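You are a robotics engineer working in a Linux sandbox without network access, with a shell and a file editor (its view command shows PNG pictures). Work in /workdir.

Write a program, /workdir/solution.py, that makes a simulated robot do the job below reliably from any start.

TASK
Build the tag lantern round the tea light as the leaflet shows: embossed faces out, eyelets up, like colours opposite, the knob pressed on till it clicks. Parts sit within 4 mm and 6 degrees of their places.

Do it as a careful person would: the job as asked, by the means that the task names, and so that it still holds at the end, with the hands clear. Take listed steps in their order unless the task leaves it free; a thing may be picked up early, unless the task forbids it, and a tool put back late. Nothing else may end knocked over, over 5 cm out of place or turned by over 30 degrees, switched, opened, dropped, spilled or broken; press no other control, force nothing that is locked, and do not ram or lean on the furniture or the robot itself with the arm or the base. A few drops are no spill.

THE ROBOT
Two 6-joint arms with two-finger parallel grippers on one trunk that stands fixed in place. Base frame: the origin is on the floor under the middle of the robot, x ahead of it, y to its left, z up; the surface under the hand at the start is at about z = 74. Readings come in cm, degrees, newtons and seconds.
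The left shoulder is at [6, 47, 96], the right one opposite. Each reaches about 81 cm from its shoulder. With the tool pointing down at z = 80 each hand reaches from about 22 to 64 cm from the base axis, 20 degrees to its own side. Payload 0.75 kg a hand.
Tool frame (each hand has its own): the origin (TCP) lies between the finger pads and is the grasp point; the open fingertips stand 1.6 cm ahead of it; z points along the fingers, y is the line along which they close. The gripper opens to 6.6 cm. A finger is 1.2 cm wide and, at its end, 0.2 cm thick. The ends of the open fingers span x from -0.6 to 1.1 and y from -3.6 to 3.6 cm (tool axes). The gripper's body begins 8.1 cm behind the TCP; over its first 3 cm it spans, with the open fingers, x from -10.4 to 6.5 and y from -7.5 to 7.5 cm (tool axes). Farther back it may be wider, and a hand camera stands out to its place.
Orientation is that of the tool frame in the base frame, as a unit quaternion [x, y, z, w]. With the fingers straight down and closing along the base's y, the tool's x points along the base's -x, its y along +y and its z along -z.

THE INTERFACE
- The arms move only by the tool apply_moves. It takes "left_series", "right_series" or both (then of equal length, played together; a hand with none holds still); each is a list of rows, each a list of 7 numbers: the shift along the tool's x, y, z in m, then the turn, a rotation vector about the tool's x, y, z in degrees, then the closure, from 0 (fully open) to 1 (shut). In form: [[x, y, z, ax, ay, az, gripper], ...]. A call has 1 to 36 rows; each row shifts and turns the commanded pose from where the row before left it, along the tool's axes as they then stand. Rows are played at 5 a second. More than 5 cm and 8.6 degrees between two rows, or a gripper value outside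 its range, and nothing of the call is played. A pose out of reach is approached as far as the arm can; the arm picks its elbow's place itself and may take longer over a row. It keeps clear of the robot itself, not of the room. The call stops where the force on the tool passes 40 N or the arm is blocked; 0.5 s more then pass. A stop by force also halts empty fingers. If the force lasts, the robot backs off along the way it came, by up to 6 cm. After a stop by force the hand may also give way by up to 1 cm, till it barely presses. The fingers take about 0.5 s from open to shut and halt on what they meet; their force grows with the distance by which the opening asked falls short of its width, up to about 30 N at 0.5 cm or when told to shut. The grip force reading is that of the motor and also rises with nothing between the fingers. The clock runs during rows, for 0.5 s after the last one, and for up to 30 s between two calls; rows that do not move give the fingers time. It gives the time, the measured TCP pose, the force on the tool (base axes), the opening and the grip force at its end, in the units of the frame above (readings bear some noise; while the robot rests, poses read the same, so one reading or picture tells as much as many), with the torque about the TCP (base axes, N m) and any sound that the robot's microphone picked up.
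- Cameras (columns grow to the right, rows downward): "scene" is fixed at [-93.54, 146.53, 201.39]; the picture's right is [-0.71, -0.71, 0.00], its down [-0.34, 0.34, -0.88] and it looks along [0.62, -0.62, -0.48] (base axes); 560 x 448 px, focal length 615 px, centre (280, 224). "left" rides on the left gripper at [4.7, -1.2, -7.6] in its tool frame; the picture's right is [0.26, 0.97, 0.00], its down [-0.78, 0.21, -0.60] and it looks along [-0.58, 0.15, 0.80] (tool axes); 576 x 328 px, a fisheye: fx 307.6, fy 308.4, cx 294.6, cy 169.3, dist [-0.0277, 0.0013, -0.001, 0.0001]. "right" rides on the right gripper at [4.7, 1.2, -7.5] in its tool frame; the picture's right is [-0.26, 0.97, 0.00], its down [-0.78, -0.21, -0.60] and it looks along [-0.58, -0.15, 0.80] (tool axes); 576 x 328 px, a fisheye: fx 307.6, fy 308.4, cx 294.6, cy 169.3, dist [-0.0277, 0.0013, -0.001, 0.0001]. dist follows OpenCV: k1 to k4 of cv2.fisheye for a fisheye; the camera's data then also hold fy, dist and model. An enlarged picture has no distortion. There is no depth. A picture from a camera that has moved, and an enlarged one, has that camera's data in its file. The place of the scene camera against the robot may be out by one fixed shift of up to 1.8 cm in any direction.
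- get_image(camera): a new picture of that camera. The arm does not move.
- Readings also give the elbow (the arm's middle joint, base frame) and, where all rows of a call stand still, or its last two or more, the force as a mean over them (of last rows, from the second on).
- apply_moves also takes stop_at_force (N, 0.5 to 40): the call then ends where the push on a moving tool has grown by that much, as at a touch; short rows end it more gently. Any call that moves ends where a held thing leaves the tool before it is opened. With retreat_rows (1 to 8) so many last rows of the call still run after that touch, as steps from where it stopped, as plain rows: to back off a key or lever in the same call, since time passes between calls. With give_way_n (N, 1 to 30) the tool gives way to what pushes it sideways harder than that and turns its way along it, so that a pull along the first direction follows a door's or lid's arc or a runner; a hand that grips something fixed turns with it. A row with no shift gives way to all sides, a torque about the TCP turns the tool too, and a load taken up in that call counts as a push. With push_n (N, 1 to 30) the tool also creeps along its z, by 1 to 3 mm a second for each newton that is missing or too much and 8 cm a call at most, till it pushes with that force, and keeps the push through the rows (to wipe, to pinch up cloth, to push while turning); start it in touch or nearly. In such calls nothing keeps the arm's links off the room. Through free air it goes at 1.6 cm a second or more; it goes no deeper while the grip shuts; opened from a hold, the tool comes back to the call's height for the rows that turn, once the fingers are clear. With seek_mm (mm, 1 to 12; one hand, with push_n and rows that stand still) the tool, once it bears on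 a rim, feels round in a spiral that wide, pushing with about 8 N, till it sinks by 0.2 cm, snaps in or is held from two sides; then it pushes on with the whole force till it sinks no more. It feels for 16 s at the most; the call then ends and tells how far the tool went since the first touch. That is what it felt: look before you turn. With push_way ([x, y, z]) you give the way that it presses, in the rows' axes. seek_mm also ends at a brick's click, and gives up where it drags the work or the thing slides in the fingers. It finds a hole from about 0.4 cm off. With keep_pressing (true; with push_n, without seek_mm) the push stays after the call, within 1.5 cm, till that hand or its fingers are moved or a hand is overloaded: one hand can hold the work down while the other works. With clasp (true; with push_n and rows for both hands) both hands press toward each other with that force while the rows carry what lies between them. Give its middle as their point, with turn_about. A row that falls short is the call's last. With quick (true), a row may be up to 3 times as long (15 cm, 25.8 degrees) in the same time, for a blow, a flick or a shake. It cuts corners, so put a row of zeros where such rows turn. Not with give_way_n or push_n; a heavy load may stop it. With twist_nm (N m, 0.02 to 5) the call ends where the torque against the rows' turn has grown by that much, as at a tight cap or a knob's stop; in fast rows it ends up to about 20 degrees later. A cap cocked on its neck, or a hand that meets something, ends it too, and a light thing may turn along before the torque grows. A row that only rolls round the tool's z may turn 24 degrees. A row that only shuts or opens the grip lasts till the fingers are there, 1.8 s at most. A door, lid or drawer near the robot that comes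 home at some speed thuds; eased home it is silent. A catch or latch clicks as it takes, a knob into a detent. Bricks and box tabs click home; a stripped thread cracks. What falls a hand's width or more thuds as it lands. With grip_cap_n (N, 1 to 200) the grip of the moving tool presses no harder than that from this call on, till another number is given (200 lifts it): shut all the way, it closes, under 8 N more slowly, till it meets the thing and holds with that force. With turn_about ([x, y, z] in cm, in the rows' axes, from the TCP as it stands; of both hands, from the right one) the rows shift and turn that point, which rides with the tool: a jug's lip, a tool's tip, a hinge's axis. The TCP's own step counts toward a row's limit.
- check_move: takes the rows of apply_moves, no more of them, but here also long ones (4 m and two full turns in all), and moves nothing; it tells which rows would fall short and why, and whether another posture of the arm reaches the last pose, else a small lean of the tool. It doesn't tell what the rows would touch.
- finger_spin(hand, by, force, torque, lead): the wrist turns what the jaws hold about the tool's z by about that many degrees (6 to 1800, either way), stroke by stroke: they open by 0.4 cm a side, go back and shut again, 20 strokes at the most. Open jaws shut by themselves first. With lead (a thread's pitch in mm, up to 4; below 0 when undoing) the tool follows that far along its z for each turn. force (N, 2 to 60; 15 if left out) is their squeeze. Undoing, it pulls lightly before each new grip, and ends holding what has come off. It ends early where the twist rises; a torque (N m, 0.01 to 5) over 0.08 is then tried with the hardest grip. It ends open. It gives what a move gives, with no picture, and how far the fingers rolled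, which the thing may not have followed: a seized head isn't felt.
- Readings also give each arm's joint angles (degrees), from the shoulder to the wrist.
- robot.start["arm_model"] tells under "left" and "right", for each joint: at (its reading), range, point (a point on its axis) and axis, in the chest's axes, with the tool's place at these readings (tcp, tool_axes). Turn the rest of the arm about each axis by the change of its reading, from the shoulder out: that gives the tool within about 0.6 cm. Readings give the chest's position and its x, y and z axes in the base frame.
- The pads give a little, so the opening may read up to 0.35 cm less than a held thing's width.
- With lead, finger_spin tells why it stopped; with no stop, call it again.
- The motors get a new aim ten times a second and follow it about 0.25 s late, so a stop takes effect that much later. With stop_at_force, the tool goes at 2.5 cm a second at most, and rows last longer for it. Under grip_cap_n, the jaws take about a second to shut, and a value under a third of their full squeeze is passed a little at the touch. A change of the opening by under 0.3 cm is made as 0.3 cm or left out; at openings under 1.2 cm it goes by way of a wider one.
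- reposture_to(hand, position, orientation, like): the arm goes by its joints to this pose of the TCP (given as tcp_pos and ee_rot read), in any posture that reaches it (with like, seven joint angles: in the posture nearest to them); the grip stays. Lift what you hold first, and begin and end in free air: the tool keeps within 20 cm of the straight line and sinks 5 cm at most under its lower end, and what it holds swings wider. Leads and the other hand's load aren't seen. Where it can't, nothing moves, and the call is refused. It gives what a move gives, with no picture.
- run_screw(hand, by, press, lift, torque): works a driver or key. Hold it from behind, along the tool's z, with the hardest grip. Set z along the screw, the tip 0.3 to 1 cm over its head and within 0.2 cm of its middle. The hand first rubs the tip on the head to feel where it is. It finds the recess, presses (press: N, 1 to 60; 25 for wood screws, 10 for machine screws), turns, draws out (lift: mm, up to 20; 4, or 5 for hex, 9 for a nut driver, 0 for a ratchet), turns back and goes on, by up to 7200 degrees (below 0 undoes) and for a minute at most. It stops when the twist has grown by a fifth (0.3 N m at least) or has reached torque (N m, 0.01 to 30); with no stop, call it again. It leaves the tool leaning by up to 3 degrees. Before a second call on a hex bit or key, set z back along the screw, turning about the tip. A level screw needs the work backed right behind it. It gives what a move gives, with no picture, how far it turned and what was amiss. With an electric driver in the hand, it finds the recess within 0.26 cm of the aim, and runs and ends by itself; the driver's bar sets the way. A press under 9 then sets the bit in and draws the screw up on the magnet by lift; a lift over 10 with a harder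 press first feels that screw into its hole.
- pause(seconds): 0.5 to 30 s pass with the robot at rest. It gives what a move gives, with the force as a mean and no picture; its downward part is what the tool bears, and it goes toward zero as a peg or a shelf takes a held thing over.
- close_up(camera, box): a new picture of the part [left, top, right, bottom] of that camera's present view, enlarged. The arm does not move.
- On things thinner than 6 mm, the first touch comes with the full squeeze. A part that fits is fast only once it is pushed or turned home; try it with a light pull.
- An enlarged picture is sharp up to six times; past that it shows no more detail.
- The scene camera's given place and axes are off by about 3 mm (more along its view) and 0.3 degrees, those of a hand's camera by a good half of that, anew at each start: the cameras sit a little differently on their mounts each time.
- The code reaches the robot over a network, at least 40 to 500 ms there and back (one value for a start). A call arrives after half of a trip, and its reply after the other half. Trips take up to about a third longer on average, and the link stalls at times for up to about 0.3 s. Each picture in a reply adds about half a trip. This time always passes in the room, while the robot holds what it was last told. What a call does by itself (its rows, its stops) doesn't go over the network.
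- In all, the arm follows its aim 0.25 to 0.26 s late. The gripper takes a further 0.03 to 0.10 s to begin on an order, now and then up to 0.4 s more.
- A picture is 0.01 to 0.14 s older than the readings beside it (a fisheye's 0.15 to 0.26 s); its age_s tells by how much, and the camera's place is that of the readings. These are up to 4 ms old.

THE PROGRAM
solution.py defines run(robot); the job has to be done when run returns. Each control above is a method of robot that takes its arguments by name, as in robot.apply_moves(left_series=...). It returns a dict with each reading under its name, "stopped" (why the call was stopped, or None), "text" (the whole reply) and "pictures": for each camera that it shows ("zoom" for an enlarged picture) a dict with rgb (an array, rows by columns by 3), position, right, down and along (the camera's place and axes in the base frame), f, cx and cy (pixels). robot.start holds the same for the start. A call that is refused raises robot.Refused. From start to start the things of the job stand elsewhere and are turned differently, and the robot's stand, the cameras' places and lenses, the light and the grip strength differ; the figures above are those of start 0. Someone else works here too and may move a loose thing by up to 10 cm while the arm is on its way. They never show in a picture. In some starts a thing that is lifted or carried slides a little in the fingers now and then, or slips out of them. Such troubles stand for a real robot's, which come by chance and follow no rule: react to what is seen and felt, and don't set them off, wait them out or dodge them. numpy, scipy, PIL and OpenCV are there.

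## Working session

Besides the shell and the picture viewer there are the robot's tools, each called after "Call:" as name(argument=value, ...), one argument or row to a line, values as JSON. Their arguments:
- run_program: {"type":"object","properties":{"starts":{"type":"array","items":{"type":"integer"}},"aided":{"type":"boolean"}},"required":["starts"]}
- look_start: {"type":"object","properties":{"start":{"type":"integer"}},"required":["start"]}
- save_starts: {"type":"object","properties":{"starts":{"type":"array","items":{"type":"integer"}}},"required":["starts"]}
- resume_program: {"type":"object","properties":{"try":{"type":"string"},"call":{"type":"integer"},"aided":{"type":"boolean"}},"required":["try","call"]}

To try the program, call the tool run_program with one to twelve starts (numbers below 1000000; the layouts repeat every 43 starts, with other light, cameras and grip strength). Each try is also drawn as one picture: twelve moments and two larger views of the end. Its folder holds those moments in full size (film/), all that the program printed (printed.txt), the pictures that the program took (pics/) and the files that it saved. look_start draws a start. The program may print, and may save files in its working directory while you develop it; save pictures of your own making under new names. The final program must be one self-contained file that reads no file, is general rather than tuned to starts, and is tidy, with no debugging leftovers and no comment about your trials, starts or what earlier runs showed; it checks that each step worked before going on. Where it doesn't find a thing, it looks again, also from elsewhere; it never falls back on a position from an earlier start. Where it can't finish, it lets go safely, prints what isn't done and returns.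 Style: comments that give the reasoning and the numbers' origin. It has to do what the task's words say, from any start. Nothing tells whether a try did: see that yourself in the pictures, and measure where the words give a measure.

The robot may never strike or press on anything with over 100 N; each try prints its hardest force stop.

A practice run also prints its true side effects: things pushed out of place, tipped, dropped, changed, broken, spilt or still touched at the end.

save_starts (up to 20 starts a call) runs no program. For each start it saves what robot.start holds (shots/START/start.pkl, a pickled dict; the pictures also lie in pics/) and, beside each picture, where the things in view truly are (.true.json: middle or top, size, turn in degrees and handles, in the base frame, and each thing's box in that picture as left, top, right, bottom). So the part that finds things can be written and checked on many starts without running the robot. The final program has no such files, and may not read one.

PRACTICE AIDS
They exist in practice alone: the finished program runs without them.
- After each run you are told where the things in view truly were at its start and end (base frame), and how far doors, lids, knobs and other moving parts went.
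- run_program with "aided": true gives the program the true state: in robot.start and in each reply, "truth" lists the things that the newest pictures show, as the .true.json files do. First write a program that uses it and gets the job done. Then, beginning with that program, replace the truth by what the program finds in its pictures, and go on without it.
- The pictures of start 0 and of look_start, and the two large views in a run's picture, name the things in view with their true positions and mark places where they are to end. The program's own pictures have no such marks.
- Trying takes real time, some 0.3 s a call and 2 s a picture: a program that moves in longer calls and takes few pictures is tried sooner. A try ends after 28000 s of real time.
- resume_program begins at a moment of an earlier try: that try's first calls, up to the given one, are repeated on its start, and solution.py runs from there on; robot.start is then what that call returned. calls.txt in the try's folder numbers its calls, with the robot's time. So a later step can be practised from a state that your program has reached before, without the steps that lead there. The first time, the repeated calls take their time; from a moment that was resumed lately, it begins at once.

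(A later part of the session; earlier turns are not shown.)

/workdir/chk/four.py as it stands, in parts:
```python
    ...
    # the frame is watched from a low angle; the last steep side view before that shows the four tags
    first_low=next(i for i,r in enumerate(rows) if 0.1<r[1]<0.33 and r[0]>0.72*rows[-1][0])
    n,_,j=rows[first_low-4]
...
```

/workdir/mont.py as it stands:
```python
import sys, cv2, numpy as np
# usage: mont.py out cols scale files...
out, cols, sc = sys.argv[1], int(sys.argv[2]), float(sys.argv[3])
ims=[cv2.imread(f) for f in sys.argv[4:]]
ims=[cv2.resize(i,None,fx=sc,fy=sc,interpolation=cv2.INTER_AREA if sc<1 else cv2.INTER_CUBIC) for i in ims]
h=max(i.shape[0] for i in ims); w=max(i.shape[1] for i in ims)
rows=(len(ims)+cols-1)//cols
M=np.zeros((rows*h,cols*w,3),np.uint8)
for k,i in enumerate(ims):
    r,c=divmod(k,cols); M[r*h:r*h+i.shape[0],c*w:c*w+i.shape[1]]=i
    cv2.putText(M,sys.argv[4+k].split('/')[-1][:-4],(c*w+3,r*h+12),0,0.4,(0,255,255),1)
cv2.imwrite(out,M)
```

View /workdir/chk/four_053.png

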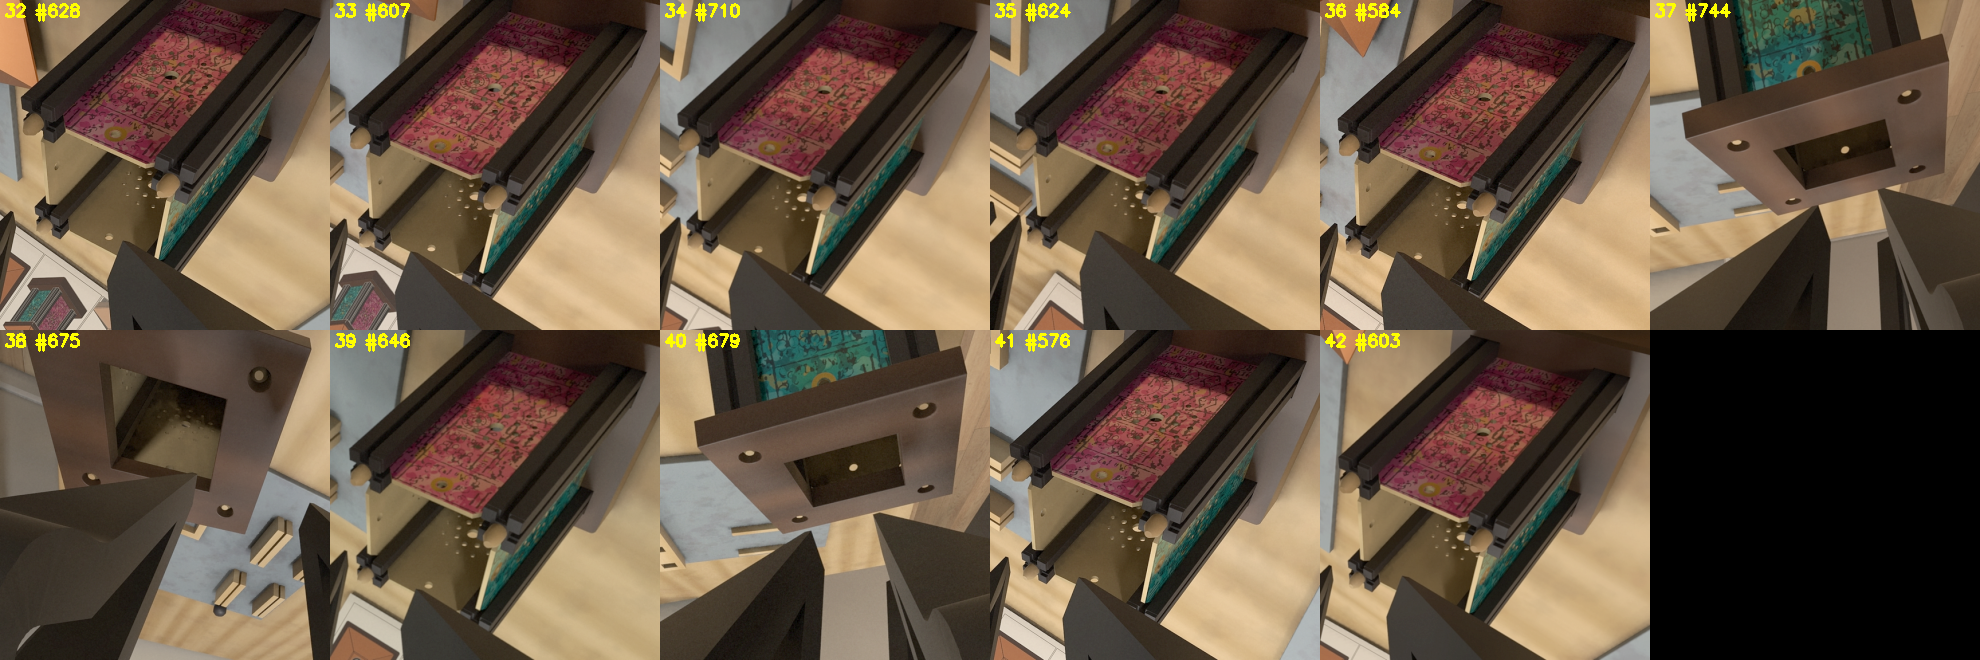

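```bash
cd /workdir && sed -i 's/r\[0\]>0.72\*rows\[-1\]\[0\]/r[0]>0.6*rows[-1][0]/; s/0.1<r\[1\]<0.33/0.1<r[1]<0.45/' chk/four.py && python chk/four.py 053 37:35.1,-6.1 38:35.2,-5.0 40:35.5,-6.1 && python - <<'EOF'
import cv2
im=cv2.imread('/workdir/chk/four_053.png'); cv2.imwrite('/workdir/chk/four_053b.png',im[:,:990])
EOF
for s in 34 38 40; do echo "== $s"; grep -nE "pause|get_image" runs/053_start$s/calls.txt | tr '\n' ';' | cut -c1-1500; echo; done; ls runs/053_start34/pics | grep -v zoom | grep png | tr '\n' ' '; echo; ls runs/053_start38/pics | grep -v zoom | grep png | tr '\n' ' ';echo; ls runs/053_start40/pics | grep -v zoom | grep png | tr '\n' ' '
```

```text
== 34
1:1 0.1 s get_image;2:2 0.2 s get_image;5:5 8.3 s get_image;8:8 14.7 s get_image;11:11 20.5 s get_image;15:15 30.4 s get_image;18:18 35.0 s get_image;21:21 41.2 s get_image;25:25 53.1 s get_image;27:27 56.0 s get_image;29:29 58.8 s get_image;31:31 61.9 s get_image;34:34 70.2 s get_image;36:36 73.2 s get_image;38:38 75.9 s get_image;40:40 79.0 s get_image;76:76 167.7 s get_image;763:763 1142.5 s get_image;765:765 1145.4 s get_image;767:767 1148.2 s get_image;769:769 1151.3 s get_image;

== 38
1:1 0.1 s get_image;2:2 0.5 s get_image;5:5 8.8 s get_image;8:8 14.4 s get_image;11:11 20.3 s get_image;15:15 33.0 s get_image;18:18 38.9 s get_image;21:21 45.1 s get_image;25:25 57.8 s get_image;27:27 61.0 s get_image;29:29 64.0 s get_image;31:31 67.4 s get_image;34:34 76.1 s get_image;36:36 79.3 s get_image;38:38 82.3 s get_image;40:40 85.7 s get_image;75:75 180.1 s get_image;559:559 906.4 s pause;565:565 918.1 s get_image;567:567 921.3 s get_image;569:569 924.3 s get_image;571:571 927.5 s get_image;728:728 1186.3 s get_image;730:730 1189.5 s get_image;732:732 1192.5 s get_image;734:734 1195.7 s get_image;

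== 40
1:1 0.1 s get_image;2:2 0.2 s get_image;7:7 20.5 s get_image;10:10 24.6 s get_image;13:13 30.1 s get_image;18:18 41.4 s get_image;21:21 46.3 s get_image;24:24 52.5 s get_image;28:28 63.3 s get_image;30:30 66.2 s get_image;32:32 68.9 s get_image;34:34 71.9 s get_image;37:37 80.2 s get_image;39:39 83.1 s get_image;41:41 85.8 s get_image;43:43 88.8 s get_image;78:78 170.2 s get_image;673:673 980.5 s get_image;675:675 983.4 s get_image;677:677 986.0 s get_image;679:679 989.1 s get_image;693:693 1016.9 s get_image;695:695 1019.8 s get_image;697:697 1022.4 s get_image;699:699 1025.5 s get_image;

000_left.png 000_right.png 000_scene.png 001_left.png 002_right.png 006_left.png 010_left.png 014_left.png 019_right.png 023_right.png 027_right.png 033_left.png 035_left.png 038_left.png 040_left.png 045_right.png 047_right.png 050_right.png 052_right.png 098_right.png 819_right.png 821_right.png 823_right.png 825_right.png 
000_left.png 000_right.png 000_scene.png 001_left.png 002_right.png 006_left.png 010_left.png 014_left.png 020_right.png 024_right.png 028_right.png 034_left.png 036_left.png 039_left.png 041_left.png 046_right.png 048_right.png 051_right.png 053_right.png 097_right.png 617_left.png 619_left.png 621_left.png 623_left.png 785_right.png 787_right.png 789_right.png 791_right.png 
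000_left.png 000_right.png 000_scene.png 001_left.png 002_right.png 009_left.png 013_left.png 017_left.png 023_right.png 027_right.png 031_right.png 037_left.png 039_left.png 042_left.png 044_left.png 049_right.png 051_right.png 054_right.png 056_right.png 100_right.png 727_right.png 729_right.png 731_right.png 733_right.png 748_right.png 750_right.png 752_right.png 754_right.png 
```

View /workdir/chk/four_053b.png

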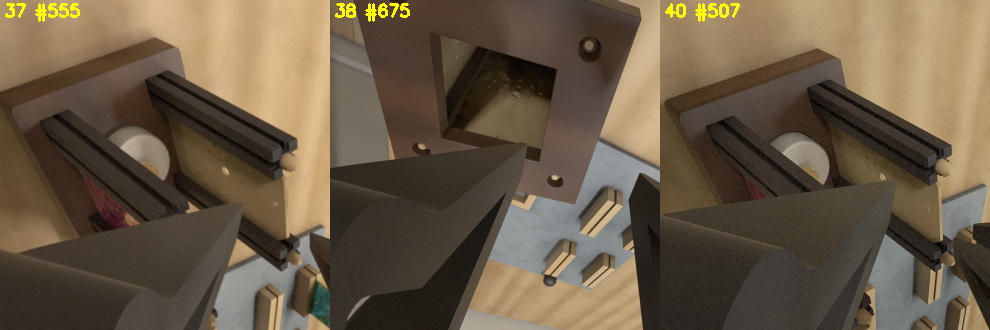

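```bash
cd /workdir && ls runs/053_start40/pics | grep png | awk -F_ '$1>=733 && $1<=770' | tr '\n' ' '; echo; python - <<'EOF'
import glob,json,numpy as np
d='/workdir/runs/053_start34'
for j in sorted(glob.glob(d+'/pics/*_zoom.json'), key=lambda f:int(f.split('/')[-1].split('_')[0])):
    c=json.load(open(j)); n=int(j.split('/')[-1].split('_')[0])
    if 290<n<720 and (c['position'][1]<-18 or c['position'][2]>104): print(n,np.round(c['position']),end='; ')
EOF
python mont.py chk/r.png 4 0.6 runs/053_start38/pics/61[79]_left.png runs/053_start38/pics/62[13]_left.png $(ls runs/053_start38/pics/*_zoom.png | awk -F'[/_]' '$5>=600 && $5<=632' | tail -4) $(ls runs/053_start40/pics/*_zoom.png | awk -F'[/_]' '$5>=734 && $5<=766' | head -8)
```

```text
733_right.png 737_zoom.png 739_zoom.png 743_zoom.png 748_right.png 750_right.png 752_right.png 754_right.png 757_zoom.png 759_zoom.png 764_zoom.png 766_zoom.png 
365 [ 43. -25.  99.]; 367 [ 47. -25.  95.]; 379 [ 32. -11. 107.]; 380 [ 32. -11. 107.]; 385 [ 32. -11. 105.]; 386 [ 32. -11. 105.]; 412 [ 32. -11. 106.]; 413 [ 32. -11. 106.]; 418 [ 32. -11. 105.]; 419 [ 32. -11. 105.]; 448 [ 32. -11. 106.]; 449 [ 32. -11. 106.]; 454 [ 32. -11. 105.]; 455 [ 32. -11. 105.]; 476 [ 32. -11. 104.]; 477 [ 32. -11. 104.]; 500 [ 52. -27.  99.]; 502 [ 55. -28.  95.]; 517 [ 38. -10. 107.]; 518 [ 38. -10. 107.]; 523 [ 38. -10. 105.]; 524 [ 38. -10. 105.]; 537 [ 38. -10. 104.]; 538 [ 38. -10. 104.]; 546 [ 38. -10. 111.]; 547 [ 15.  -2. 109.]; 558 [ 38. -10. 107.]; 559 [ 38. -10. 107.]; 564 [ 38. -10. 105.]; 565 [ 38. -10. 105.]; 578 [ 38. -10. 104.]; 579 [ 38. -10. 104.]; 601 [ 49. -25.  99.]; 603 [ 53. -26.  95.]; 614 [ 31.  -3. 107.]; 615 [ 31.  -3. 107.]; 620 [ 31.  -2. 105.]; 621 [ 31.  -2. 105.]; 630 [ 31.  -2. 104.]; 631 [ 31.  -2. 104.]; 653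 [ 45. -27.  99.]; 655 [ 49. -28.  95.]; 666 [ 32.  -9. 107.]; 667 [ 32.  -9. 107.]; 672 [ 32.  -9. 105.]; 673 [ 32.  -9. 105.]; 694 [ 32.  -8. 104.]; 695 [ 32.  -8. 104.]; 
```

View /workdir/chk/r.png

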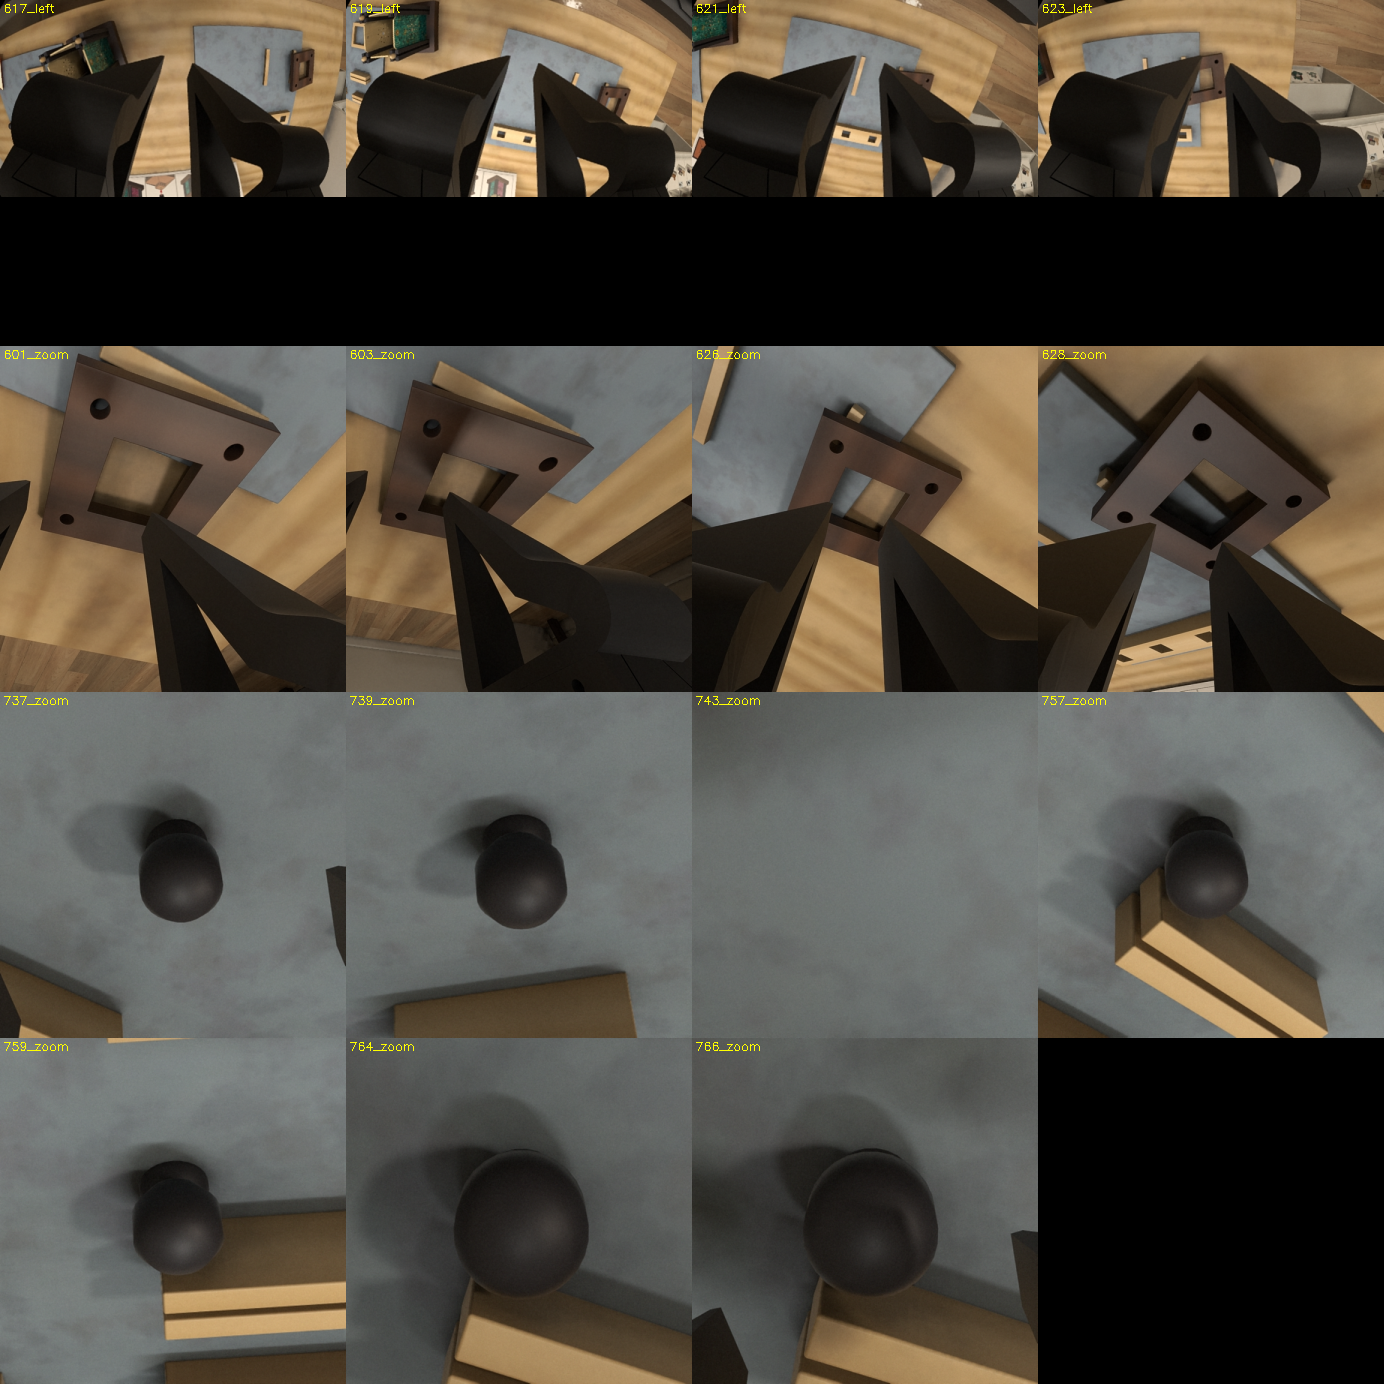

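```bash
cd /workdir && python mont.py chk/r.png 4 0.55 $(for n in 521 523 535 536 537 538 546 547; do ls runs/053_start34/pics/${n}_zoom.png 2>/dev/null; done)
```

```text
(no output)
```

View /workdir/chk/r.png

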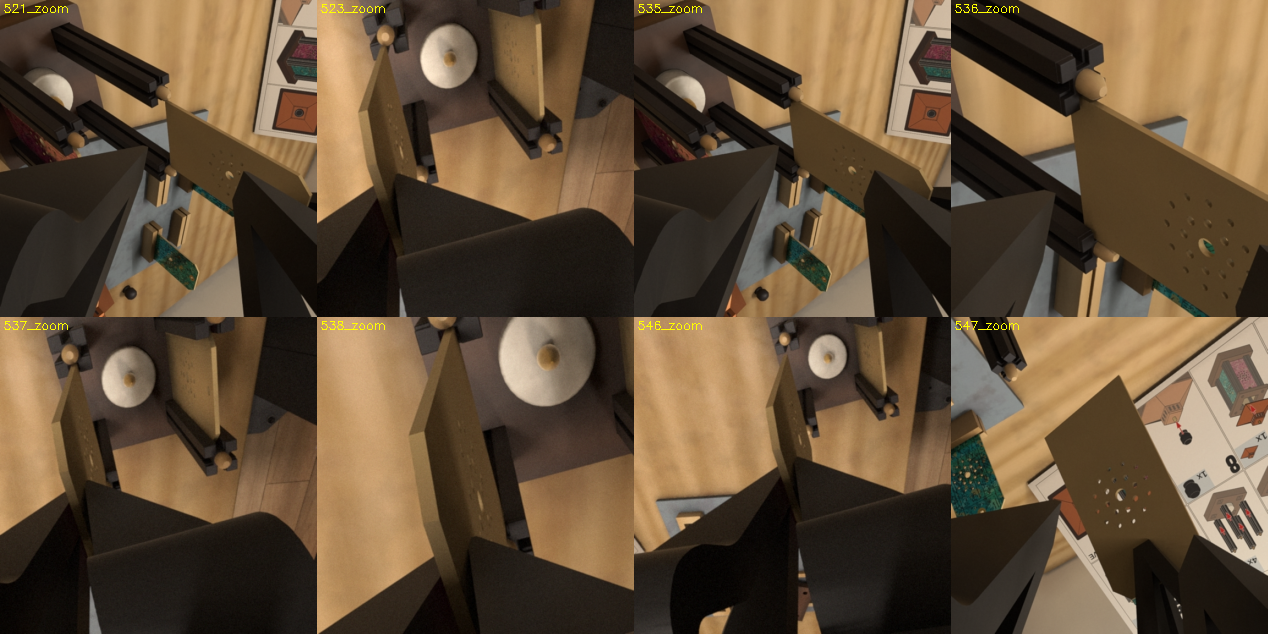

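Call:
run_program(
  starts=[591,592,593,594,595,596,597,598,599,600,601,602],
  aided=false,
)

```text
start 591: the program ran to its end; ended at 1206 s after 699 calls; force stops 0; side effects: none; picture: runs/054_start591/film.png
truly, at the start (base frame, cm): lantern foot middle [39.0, -8.6, 75.1], turned -64.0 degrees; battery tea light middle [40.8, 19.5, 76.6], turned -94.0 degrees; grooved post middle [56.6, 30.5, 81.5], turned -91.0 degrees; grooved post middle [56.5, 24.5, 81.5], turned -91.0 degrees; grooved post middle [56.4, 18.5, 81.5], turned -91.0 degrees; grooved post middle [56.2, 12.5, 81.5], turned -91.0 degrees; pink pierced tag middle [47.4, -27.8, 80.2], turned -84.0 degrees; teal pierced tag middle [48.5, -38.8, 80.2], turned -84.0 degrees; pink pierced tag middle [54.5, -38.2, 80.2], turned -84.0 degrees; teal pierced tag middle [53.4, -27.3, 80.2], turned -84.0 degrees; lantern top frame middle [46.1, 36.6, 75.4], turned -116.0 degrees; copper roof middle [40.3, -22.4, 77.4], turned -162.0 degrees; lantern post board middle [47.9, 21.7, 75.1], turned -91.0 degrees; lantern tag board middle [44.0, -33.7, 75.5], turned -84.0 degrees; lantern leaflet middle [73.9, -3.8, 87.3], turned -93.0 degrees
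truly, at the end (base frame, cm): lantern foot middle [35.6, -5.7, 75.1], turned -80.0 degrees; grooved post middle [32.0, -3.1, 81.3], turned -171.0 degrees; grooved post middle [38.2, -2.0, 81.3], turned -170.0 degrees; grooved post middle [33.1, -9.4, 81.3], turned -170.0 degrees; grooved post middle [39.3, -8.2, 81.3], turned -170.0 degrees; teal pierced tag middle [36.2, -8.8, 81.6], turned 10.0 degrees; pink pierced tag middle [32.6, -6.2, 81.6], turned -80.0 degrees; teal pierced tag middle [35.1, -2.6, 81.6], turned -170.0 degrees; lantern top frame middle [35.7, -5.7, 87.7], turned -170.0 degrees; copper roof middle [35.7, -5.7, 90.0], turned -80.0 degrees; roof knob middle [35.7, -5.7, 92.9], turned -147.0 degrees; lantern tag board middle [43.8, -33.7, 75.5], turned -85.0 degrees; lantern post board middle [47.6, 21.6, 75.1], turned -92.0 degrees
The lantern is built.

start 592: the program ran to its end; ended at 1446 s after 928 calls; force stops 0; side effects: none; picture: runs/054_start592/film.png
truly, at the start (base frame, cm): lantern foot middle [37.4, -1.1, 75.1], turned -10.0 degrees; battery tea light middle [30.2, 21.2, 76.6], turned -158.0 degrees; grooved post middle [49.5, 35.2, 81.5], turned -88.0 degrees; grooved post middle [49.7, 29.2, 81.5], turned -88.0 degrees; grooved post middle [50.0, 23.2, 81.5], turned -88.0 degrees; grooved post middle [50.2, 17.2, 81.5], turned -88.0 degrees; pink pierced tag middle [44.2, -21.3, 80.2], turned -88.0 degrees; teal pierced tag middle [44.6, -32.3, 80.2], turned -88.0 degrees; pink pierced tag middle [50.6, -32.1, 80.2], turned -88.0 degrees; teal pierced tag middle [50.2, -21.1, 80.2], turned -88.0 degrees; lantern top frame middle [36.9, 34.8, 76.0], turned -94.0 degrees; copper roof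 middle [30.1, -16.3, 77.5], turned -85.0 degrees; roof knob middle [46.3, -37.7, 75.9], turned -8.0 degrees; lantern tag board middle [40.4, -26.9, 75.5], turned -88.0 degrees; lantern post board middle [41.3, 25.8, 75.1], turned -88.0 degrees; lantern leaflet middle [68.7, -3.1, 87.3], turned -85.0 degrees
truly, at the end (base frame, cm): lantern foot middle [34.6, -5.1, 75.1], turned 9.0 degrees; battery tea light middle [34.7, -5.2, 77.5], turned -151.0 degrees; grooved post middle [31.0, -2.5, 81.3], turned -171.0 degrees; grooved post middle [37.3, -1.5, 81.3], turned -171.0 degrees; grooved post middle [32.0, -8.8, 81.3], turned -171.0 degrees; grooved post middle [38.3, -7.8, 81.3], turned -171.0 degrees; teal pierced tag middle [35.2, -8.3, 81.6], turned 9.0 degrees; pink pierced tag middle [31.6, -5.6, 81.6], turned -81.0 degrees; teal pierced tag middle [34.2, -2.0, 81.6], turned -171.0 degrees; lantern top frame middle [34.7, -5.1, 87.7], turned -81.0 degrees; copper roof middle [34.7, -5.1, 90.0], turned -171.0 degrees; roof knob middle [34.7, -5.1, 92.9], turned 95.0 degrees; lantern tag board middle [40.0, -27.0, 75.5], turned -88.0 degrees; lantern post board middle [41.0, 25.8, 75.1], turned -88.0 degrees
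foot: the foot isn't where it should be; looking again
The lantern is built.

start 593: the program ran to its end; ended at 1262 s after 889 calls; force stops 0; side effects: none; picture: runs/054_start593/film.png
truly, at the start (base frame, cm): lantern foot middle [39.5, -2.6, 75.1], turned -34.0 degrees; battery tea light middle [41.4, 20.3, 76.6], turned 13.0 degrees; grooved post middle [56.3, 32.2, 81.5], turned -91.0 degrees; grooved post middle [56.2, 26.2, 81.5], turned -91.0 degrees; grooved post middle [56.1, 20.2, 81.5], turned -91.0 degrees; grooved post middle [56.0, 14.2, 81.5], turned -91.0 degrees; pink pierced tag middle [48.9, -21.0, 80.2], turned -96.0 degrees; teal pierced tag middle [47.8, -31.9, 80.2], turned -96.0 degrees; pink pierced tag middle [53.7, -32.5, 80.2], turned -96.0 degrees; teal pierced tag middle [54.9, -21.6, 80.2], turned -96.0 degrees; lantern top frame middle [44.8, 31.1, 76.1], turned 72.0 degrees; copper roof middle [35.3, -37.8, 77.4], turned -170.0 degrees; roof knob middle [43.8, -42.7, 75.1], turned 100.0 degrees; lantern tag board middle [44.4, -26.1, 75.5], turned -96.0 degrees; lantern post board middle [47.7, 23.4, 75.1], turned -91.0 degrees
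truly, at the end (base frame, cm): lantern foot middle [35.5, -5.0, 75.1], turned 9.0 degrees; grooved post middle [31.9, -2.4, 81.3], turned -171.0 degrees; grooved post middle [38.1, -1.4, 81.3], turned -171.0 degrees; grooved post middle [32.9, -8.7, 81.3], turned -171.0 degrees; grooved post middle [39.2, -7.6, 81.3], turned -171.0 degrees; pink pierced tag middle [32.5, -5.5, 81.6], turned -81.0 degrees; teal pierced tag middle [35.1, -1.9, 81.6], turned -170.0 degrees; teal pierced tag middle [36.1, -8.1, 81.6], turned 9.0 degrees; lantern top frame middle [35.6, -5.0, 87.7], turned -171.0 degrees; copper roof middle [35.6, -5.1, 90.0], turned -81.0 degrees; roof knob middle [35.6, -5.1, 92.9], turned 106.0 degrees; lantern tag board middle [44.2, -26.1, 75.5], turned -96.0 degrees; lantern post board middle [47.5, 23.2, 75.1], turned -91.0 degrees
The lantern is built.

start 594: the program ran to its end; ended at 1900 s after 946 calls; force stops 0; side effects: none; picture: runs/054_start594/film.png
truly, at the start (base frame, cm): lantern foot middle [53.0, 1.7, 75.1], turned -7.0 degrees; battery tea light middle [48.5, 21.5, 76.6], turned -44.0 degrees; grooved post middle [56.1, 32.9, 81.5], turned -96.0 degrees; grooved post middle [55.5, 27.0, 81.5], turned -96.0 degrees; grooved post middle [54.9, 21.0, 81.5], turned -96.0 degrees; grooved post middle [54.3, 15.0, 81.5], turned -96.0 degrees; pink pierced tag middle [48.0, -20.2, 80.2], turned -91.0 degrees; teal pierced tag middle [47.9, -31.2, 80.2], turned -91.0 degrees; pink pierced tag middle [53.9, -31.3, 80.2], turned -91.0 degrees; teal pierced tag middle [54.0, -20.3, 80.2], turned -91.0 degrees; lantern top frame middle [46.0, 31.7, 76.1], turned -24.0 degrees; copper roof middle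 [34.7, -15.2, 77.5], turned 159.0 degrees; roof knob middle [48.4, -37.1, 75.9], turned 85.0 degrees; lantern tag board middle [44.0, -25.7, 75.5], turned -91.0 degrees; lantern post board middle [46.7, 24.8, 75.1], turned -96.0 degrees
truly, at the end (base frame, cm): lantern foot middle [53.0, 1.7, 75.1], turned -7.0 degrees; battery tea light middle [48.5, 21.5, 76.6], turned -44.0 degrees; grooved post middle [56.1, 32.9, 81.5], turned -96.0 degrees; grooved post middle [55.5, 27.0, 81.5], turned -96.0 degrees; grooved post middle [54.9, 21.0, 81.5], turned -96.0 degrees; grooved post middle [54.3, 15.0, 81.5], turned -96.0 degrees; pink pierced tag middle [48.0, -20.3, 80.2], turned -91.0 degrees; teal pierced tag middle [48.0, -31.3, 80.2], turned -91.0 degrees; pink pierced tag middle [53.9, -31.4, 80.2], turned -91.0 degrees; teal pierced tag middle [54.0, -20.4, 80.2], turned -91.0 degrees; lantern top frame middle [46.0, 31.7, 76.1], turned -24.0 degrees; copper roof middle [44.9, -35.5, 79.5], turned 98.0 degrees; lantern tag board middle [44.0, -25.7, 75.5], turned -91.0 degrees; lantern post board middle [46.7, 24.8, 75.1], turned -96.0 degrees
roof: the roof has slipped out of the fingers; trying again
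roof: the roof is nowhere to be seen; trying again
roof: the roof is nowhere to be seen; trying again
roof: the roof is nowhere to be seen; trying again
roof: the roof is nowhere to be seen; trying again
roof: the roof is nowhere to be seen; trying again
roof: the roof is nowhere to be seen; trying again
roof: the roof is nowhere to be seen; trying again
roof: the roof is nowhere to be seen; trying again
roof: the roof is nowhere to be seen; trying again
roof: the roof is nowhere to be seen; trying again
roof: the roof is nowhere to be seen; trying again
Stopped: the roof could not be put in its place. Not done: tea light (1 to go), post (4 to go), tag (4 to go), frame (1 to go), roof (1 to go), knob (1 to go), the knob's click.

start 595: the program ran to its end; ended at 1195 s after 801 calls; force stops 0; side effects: none; picture: runs/054_start595/film.png
truly, at the start (base frame, cm): lantern foot middle [39.0, -2.7, 75.1], turned -20.0 degrees; battery tea light middle [41.7, 14.6, 76.6], turned 79.0 degrees; grooved post middle [52.3, 34.9, 81.5], turned -90.0 degrees; grooved post middle [52.3, 28.9, 81.5], turned -90.0 degrees; grooved post middle [52.3, 22.9, 81.5], turned -90.0 degrees; grooved post middle [52.3, 16.9, 81.5], turned -90.0 degrees; pink pierced tag middle [49.5, -21.6, 80.2], turned -92.0 degrees; teal pierced tag middle [49.2, -32.6, 80.2], turned -92.0 degrees; pink pierced tag middle [55.2, -32.8, 80.2], turned -92.0 degrees; teal pierced tag middle [55.5, -21.8, 80.2], turned -92.0 degrees; lantern top frame middle [44.7, 31.6, 75.9], turned -82.0 degrees; copper roof middle [33.0, -18.6, 77.4], turned 165.0 degrees; roof knob middle [48.8, -38.5, 75.9], turned 88.0 degrees; lantern post board middle [43.8, 26.0, 75.1], turned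 -90.0 degrees; lantern tag board middle [45.4, -27.0, 75.5], turned -92.0 degrees
truly, at the end (base frame, cm): lantern foot middle [34.8, -5.0, 75.1], turned 11.0 degrees; grooved post middle [31.1, -2.5, 81.3], turned -169.0 degrees; grooved post middle [37.3, -1.3, 81.3], turned -169.0 degrees; grooved post middle [32.3, -8.7, 81.3], turned -169.0 degrees; grooved post middle [38.5, -7.5, 81.3], turned -169.0 degrees; teal pierced tag middle [35.3, -8.1, 81.6], turned 11.0 degrees; pink pierced tag middle [31.7, -5.6, 81.6], turned -79.0 degrees; teal pierced tag middle [34.2, -1.8, 81.6], turned -169.0 degrees; lantern top frame middle [34.8, -5.0, 87.7], turned -169.0 degrees; copper roof middle [34.8, -5.1, 90.0], turned -169.0 degrees; roof knob middle [34.8, -5.1, 92.9], turned 70.0 degrees; lantern tag board middle [45.1, -27.0, 75.5], turned -92.0 degrees; lantern post board middle [43.5, 25.8, 75.1], turned -91.0 degrees
The lantern is built.

start 596: the program ran to its end; ended at 1611 s after 844 calls; force stops 0; side effects: none; picture: runs/054_start596/film.png
truly, at the start (base frame, cm): lantern foot middle [52.4, -9.2, 75.1], turned 79.0 degrees; battery tea light middle [39.7, 12.3, 76.6], turned -19.0 degrees; grooved post middle [56.5, 29.0, 81.5], turned -92.0 degrees; grooved post middle [56.3, 23.0, 81.5], turned -92.0 degrees; grooved post middle [56.1, 17.0, 81.5], turned -92.0 degrees; grooved post middle [55.9, 11.0, 81.5], turned -92.0 degrees; pink pierced tag middle [49.0, -28.0, 80.2], turned -90.0 degrees; teal pierced tag middle [49.0, -39.0, 80.2], turned -90.0 degrees; pink pierced tag middle [55.0, -39.0, 80.2], turned -90.0 degrees; teal pierced tag middle [55.0, -28.0, 80.2], turned -90.0 degrees;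 lantern top frame middle [42.8, 32.4, 75.8], turned -25.0 degrees; copper roof middle [35.2, -22.9, 77.5], turned -55.0 degrees; roof knob middle [50.6, -44.5, 75.9], turned -36.0 degrees; lantern tag board middle [45.0, -33.5, 75.5], turned -90.0 degrees; lantern post board middle [47.7, 20.2, 75.1], turned -92.0 degrees
truly, at the end (base frame, cm): lantern foot middle [33.7, -6.7, 75.1], turned 103.0 degrees; grooved post middle [29.9, -4.3, 81.3], turned -166.0 degrees; grooved post middle [36.1, -2.9, 81.3], turned -167.0 degrees; grooved post middle [31.3, -10.5, 81.3], turned -167.0 degrees; grooved post middle [37.5, -9.1, 81.3], turned -167.0 degrees; teal pierced tag middle [34.5, -9.8, 81.6], turned 13.0 degrees; pink pierced tag middle [30.6, -7.4, 81.6], turned -78.0 degrees; teal pierced tag middle [33.0, -3.5, 81.6], turned -167.0 degrees; lantern top frame middle [33.7, -6.7, 87.7], turned -77.0 degrees; copper roof middle [33.7, -6.7, 90.0], turned -77.0 degrees; roof knob middle [33.7, -6.7, 92.9], turned 65.0 degrees; lantern tag board middle [44.8, -33.5, 75.5], turned -90.0 degrees; lantern post board middle [47.3, 20.1, 75.1], turned -92.0 degrees
foot: the foot isn't where it should be; looking again
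The lantern is built.

start 597: the program ran to its end; ended at 1037 s after 678 calls; force stops 0; side effects: none; picture: runs/054_start597/film.png
truly, at the start (base frame, cm): lantern foot middle [52.3, -1.5, 75.1], turned -61.0 degrees; battery tea light middle [48.0, 12.1, 76.3], turned -74.0 degrees; grooved post middle [54.8, 35.2, 81.5], turned -91.0 degrees; grooved post middle [54.7, 29.2, 81.5], turned -91.0 degrees; grooved post middle [54.6, 23.2, 81.5], turned -91.0 degrees; grooved post middle [54.5, 17.2, 81.5], turned -91.0 degrees; pink pierced tag middle [48.3, -20.9, 80.2], turned -93.0 degrees; teal pierced tag middle [47.8, -31.9, 80.2], turned -93.0 degrees; pink pierced tag middle [53.8, -32.2, 80.2], turned -93.0 degrees; teal pierced tag middle [54.3, -21.2, 80.2], turned -93.0 degrees; lantern top frame middle [41.6, 40.8, 75.4], turned -174.0 degrees; copper roof middle [32.5, -38.4, 77.4], turned 163.0 degrees; roof knob middle [48.5, -37.9, 75.9], turned 59.0 degrees; lantern tag board middle [44.0, -26.2, 75.5], turned -93.0 degrees; lantern post board middle [46.2, 26.3, 75.1], turned -91.0 degrees
truly, at the end (base frame, cm): lantern foot middle [34.5, -5.9, 75.1], turned -80.0 degrees; grooved post middle [30.8, -3.4, 81.3], turned -169.0 degrees; grooved post middle [37.0, -2.3, 81.3], turned -170.0 degrees; grooved post middle [31.9, -9.6, 81.3], turned -170.0 degrees; grooved post middle [38.2, -8.5, 81.3], turned -170.0 degrees; teal pierced tag middle [35.0, -9.0, 81.6], turned 11.0 degrees; pink pierced tag middle [31.4, -6.5, 81.6], turned -80.0 degrees; teal pierced tag middle [33.9, -2.8, 81.6], turned -169.0 degrees; lantern top frame middle [34.5, -6.0, 87.7], turned 10.0 degrees; copper roof middle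 [34.6, -6.0, 90.0], turned -170.0 degrees; roof knob middle [34.6, -6.0, 92.9], turned -169.0 degrees; lantern tag board middle [43.4, -26.2, 75.5], turned -93.0 degrees; lantern post board middle [45.8, 26.2, 75.1], turned -91.0 degrees
The lantern is built.

start 598: the program ran to its end; ended at 1378 s after 774 calls; force stops 0; side effects: none; picture: runs/054_start598/film.png
truly, at the start (base frame, cm): lantern foot middle [47.0, 2.3, 75.1], turned -7.0 degrees; battery tea light middle [36.4, 15.1, 76.6], turned -149.0 degrees; grooved post middle [51.1, 34.5, 81.5], turned -98.0 degrees; grooved post middle [50.3, 28.5, 81.5], turned -98.0 degrees; grooved post middle [49.4, 22.6, 81.5], turned -98.0 degrees; grooved post middle [48.6, 16.6, 81.5], turned -98.0 degrees; pink pierced tag middle [44.0, -23.0, 80.2], turned -90.0 degrees; teal pierced tag middle [44.0, -34.0, 80.2], turned -90.0 degrees; pink pierced tag middle [50.0, -34.0, 80.2], turned -90.0 degrees; teal pierced tag middle [50.0, -23.0, 80.2], turned -90.0 degrees; lantern top frame middle [43.1, 40.0, 75.6], turned 118.0 degrees; copper roof middle [31.8, -13.9, 77.0], turned 2.0 degrees; roof knob middle [35.7, -46.9, 75.0], turned 180.0 degrees; lantern tag board middle [40.0, -28.5, 75.5], turned -90.0 degrees; lantern post board middle [41.4, 26.8, 75.1], turned -98.0 degrees; lantern leaflet middle [71.2, 4.4, 87.3], turned -84.0 degrees
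truly, at the end (base frame, cm): lantern foot middle [34.9, -6.0, 75.1], turned 11.0 degrees; battery tea light middle [34.9, -6.0, 77.5], turned 143.0 degrees; grooved post middle [31.2, -3.5, 81.3], turned -169.0 degrees; grooved post middle [37.4, -2.3, 81.3], turned -169.0 degrees; grooved post middle [32.4, -9.7, 81.3], turned -169.0 degrees; grooved post middle [38.6, -8.6, 81.3], turned -169.0 degrees; pink pierced tag middle [35.5, -9.2, 81.6], turned 11.0 degrees; pink pierced tag middle [34.3, -2.9, 81.6], turned -169.0 degrees; teal pierced tag middle [31.8, -6.6, 81.6], turned -79.0 degrees; lantern top frame middle [34.9, -6.0, 87.7], turned 11.0 degrees; copper roof middle [35.0, -6.1, 90.0], turned -79.0 degrees; roof knob middle [35.0, -6.1, 92.9], turned -120.0 degrees; lantern tag board middle [39.8, -28.5, 75.5], turned -90.0 degrees; lantern post board middle [41.1, 26.6, 75.1], turned -98.0 degrees
The lantern is built.

start 599: the program ran to its end; ended at 1164 s after 699 calls; force stops 0; side effects: none; picture: runs/054_start599/film.png
truly, at the start (base frame, cm): lantern foot middle [47.3, -4.5, 75.1], turned 146.0 degrees; battery tea light middle [47.5, 22.7, 76.6], turned -26.0 degrees; grooved post middle [58.5, 33.4, 81.5], turned -98.0 degrees; grooved post middle [57.7, 27.4, 81.5], turned -98.0 degrees; grooved post middle [56.8, 21.5, 81.5], turned -98.0 degrees; grooved post middle [56.0, 15.6, 81.5], turned -98.0 degrees; pink pierced tag middle [49.0, -23.0, 80.2], turned -90.0 degrees; teal pierced tag middle [49.0, -34.0, 80.2], turned -90.0 degrees; pink pierced tag middle [55.0, -34.0, 80.2], turned -90.0 degrees; teal pierced tag middle [55.0, -23.0, 80.2], turned -90.0 degrees; lantern top frame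 middle [47.5, 40.5, 75.5], turned 111.0 degrees; copper roof middle [30.6, -26.4, 77.1], turned 154.0 degrees; roof knob middle [42.3, -33.0, 75.9], turned 117.0 degrees; lantern tag board middle [45.0, -28.5, 75.5], turned -90.0 degrees; inking leaflet middle [68.1, 91.0, 85.3], turned -90.0 degrees
truly, at the end (base frame, cm): lantern foot middle [35.4, -6.4, 75.1], turned -171.0 degrees; grooved post middle [31.8, -3.8, 81.3], turned -171.0 degrees; grooved post middle [38.0, -2.7, 81.3], turned -171.0 degrees; grooved post middle [32.8, -10.0, 81.3], turned -171.0 degrees; grooved post middle [39.1, -8.9, 81.3], turned -171.0 degrees; teal pierced tag middle [35.9, -9.4, 81.6], turned 9.0 degrees; pink pierced tag middle [32.3, -6.9, 81.6], turned -81.0 degrees; teal pierced tag middle [34.9, -3.3, 81.6], turned -170.0 degrees; lantern top frame middle [35.5, -6.4, 87.7], turned -171.0 degrees; copper roof middle [35.4, -6.5, 90.0], turned -171.0 degrees; roof knob middle [35.4, -6.5, 92.9], turned 122.0 degrees; lantern tag board middle [44.9, -28.5, 75.5], turned -90.0 degrees; lantern post board middle [48.7, 25.7, 75.1], turned -98.0 degrees
The lantern is built.

start 600: the program ran to its end; ended at 1294 s after 778 calls; force stops 0; side effects: none; picture: runs/054_start600/film.png
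truly, at the start (base frame, cm): lantern foot middle [38.2, -5.5, 75.1], turned -31.0 degrees; battery tea light middle [41.7, 13.4, 76.6], turned -118.0 degrees; grooved post middle [53.2, 30.7, 81.5], turned -75.0 degrees; grooved post middle [54.8, 24.9, 81.5], turned -75.0 degrees; grooved post middle [56.3, 19.1, 81.5], turned -75.0 degrees; grooved post middle [57.8, 13.3, 81.5], turned -75.0 degrees; pink pierced tag middle [46.5, -21.8, 80.2], turned -88.0 degrees; teal pierced tag middle [46.9, -32.8, 80.2], turned -88.0 degrees; pink pierced tag middle [52.8, -32.6, 80.2], turned -88.0 degrees; teal pierced tag middle [52.4, -21.6, 80.2], turned -88.0 degrees; lantern top frame middle [38.0, 30.2, 75.6], turned -80.0 degrees; copper roof middle [34.9, -28.7, 77.5], turned 84.0 degrees; roof knob middle [47.1, -42.4, 75.1], turned -34.0 degrees; lantern tag board middle [42.7, -27.4, 75.5], turned -88.0 degrees
truly, at the end (base frame, cm): lantern foot middle [34.8, -6.3, 75.1], turned 9.0 degrees; grooved post middle [31.2, -3.7, 81.3], turned -171.0 degrees; grooved post middle [37.4, -2.7, 81.3], turned -171.0 degrees; grooved post middle [32.2, -9.9, 81.3], turned -171.0 degrees; grooved post middle [38.4, -8.9, 81.3], turned -171.0 degrees; teal pierced tag middle [35.3, -9.5, 81.6], turned 9.0 degrees; pink pierced tag middle [31.8, -6.8, 81.6], turned -81.0 degrees; teal pierced tag middle [34.4, -3.2, 81.6], turned -171.0 degrees; lantern top frame middle [34.9, -6.3, 87.7], turned 99.0 degrees; copper roof middle [35.0, -6.4, 90.0], turned -171.0 degrees; roof knob middle [35.0, -6.4, 92.9], turned -86.0 degrees; lantern tag board middle [42.4, -27.5, 75.5], turned -88.0 degrees; lantern post board middle [47.2, 19.8, 75.1], turned -75.0 degrees
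The lantern is built.

start 601: the program ran to its end; ended at 1288 s after 739 calls; force stops 0; side effects: none; picture: runs/054_start601/film.png
truly, at the start (base frame, cm): lantern foot middle [51.3, -8.1, 75.1], turned -70.0 degrees; battery tea light middle [35.0, 13.9, 76.6], turned -128.0 degrees; grooved post middle [52.9, 28.0, 81.5], turned -95.0 degrees; grooved post middle [52.4, 22.0, 81.5], turned -95.0 degrees; grooved post middle [51.8, 16.1, 81.5], turned -95.0 degrees; grooved post middle [51.3, 10.1, 81.5], turned -95.0 degrees; pink pierced tag middle [49.6, -27.2, 80.2], turned -90.0 degrees; teal pierced tag middle [49.6, -38.2, 80.2], turned -90.0 degrees; pink pierced tag middle [55.6, -38.2, 80.2], turned -90.0 degrees; teal pierced tag middle [55.6, -27.2, 80.2], turned -90.0 degrees; lantern top frame middle [41.4, 27.9, 75.9], turned -104.0 degrees; copper roof middle [31.0, -20.7, 77.1], turned -21.0 degrees; roof knob middle [45.6, -43.3, 75.9], turned 35.0 degrees; lantern post board middle [43.6, 19.8, 75.1], turned -95.0 degrees; lantern tag board middle [45.6, -32.7, 75.5], turned -90.0 degrees; lantern leaflet middle [78.1, -0.5, 87.3], turned -79.0 degrees
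truly, at the end (base frame, cm): lantern foot middle [35.7, -5.6, 75.1], turned -79.0 degrees; battery tea light middle [35.8, -5.6, 77.5], turned 163.0 degrees; grooved post middle [32.0, -3.1, 81.3], turned -169.0 degrees; grooved post middle [38.2, -1.8, 81.3], turned -169.0 degrees; grooved post middle [33.3, -9.3, 81.3], turned -169.0 degrees; grooved post middle [39.5, -8.1, 81.3], turned -169.0 degrees; teal pierced tag middle [36.3, -8.6, 81.6], turned 11.0 degrees; pink pierced tag middle [32.7, -6.2, 81.6], turned -79.0 degrees; lantern top frame middle [35.8, -5.5, 87.7], turned 11.0 degrees; copper roof middle [35.9, -5.6, 90.0], turned 101.0 degrees; roof knob middle [35.9, -5.6, 92.9], turned 104.0 degrees; lantern tag board middle [45.3, -32.7, 75.5], turned -90.0 degrees; lantern post board middle [43.2, 19.8, 75.1], turned -96.0 degrees
roof: the roof has slipped out of the fingers; trying again
The lantern is built.

start 602: the program ran to its end; ended at 1147 s after 798 calls; force stops 0; side effects: none; picture: runs/054_start602/film.png
truly, at the start (base frame, cm): lantern foot middle [44.9, -7.2, 75.1], turned 161.0 degrees; battery tea light middle [33.1, 18.2, 76.6], turned -55.0 degrees; grooved post middle [55.2, 28.2, 81.5], turned -96.0 degrees; grooved post middle [54.5, 22.2, 81.5], turned -96.0 degrees; grooved post middle [53.9, 16.3, 81.5], turned -96.0 degrees; grooved post middle [53.2, 10.3, 81.5], turned -96.0 degrees; pink pierced tag middle [49.0, -28.0, 80.2], turned -90.0 degrees; teal pierced tag middle [49.0, -39.0, 80.2], turned -90.0 degrees; pink pierced tag middle [55.0, -39.0, 80.2], turned -90.0 degrees; teal pierced tag middle [55.0, -28.0, 80.2], turned -90.0 degrees; lantern top frame middle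 [44.7, 21.8, 75.8], turned 118.0 degrees; copper roof middle [41.0, -21.5, 77.4], turned 121.0 degrees; roof knob middle [52.1, -34.2, 75.9], turned -27.0 degrees; lantern tag board middle [45.0, -33.5, 75.5], turned -90.0 degrees; lantern post board middle [45.8, 20.2, 75.1], turned -96.0 degrees
truly, at the end (base frame, cm): lantern foot middle [36.2, -6.1, 75.1], turned -171.0 degrees; battery tea light middle [36.2, -6.1, 77.5], turned -57.0 degrees; grooved post middle [32.6, -3.4, 81.3], turned -171.0 degrees; grooved post middle [38.8, -2.4, 81.3], turned -171.0 degrees; grooved post middle [33.6, -9.7, 81.3], turned -171.0 degrees; grooved post middle [39.8, -8.7, 81.3], turned -171.0 degrees; pink pierced tag middle [36.7, -9.2, 81.6], turned 8.0 degrees; pink pierced tag middle [35.6, -2.9, 81.6], turned -171.0 degrees; teal pierced tag middle [33.1, -6.6, 81.6], turned -81.0 degrees; lantern top frame middle [36.2, -6.1, 87.7], turned 99.0 degrees; copper roof middle [36.2, -6.1, 90.0], turned 98.0 degrees; roof knob middle [36.2, -6.1, 92.9], turned 7.0 degrees; lantern tag board middle [44.9, -33.5, 75.5], turned -90.0 degrees; lantern post board middle [45.7, 20.2, 75.1], turned -96.0 degrees
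The lantern is built.
```

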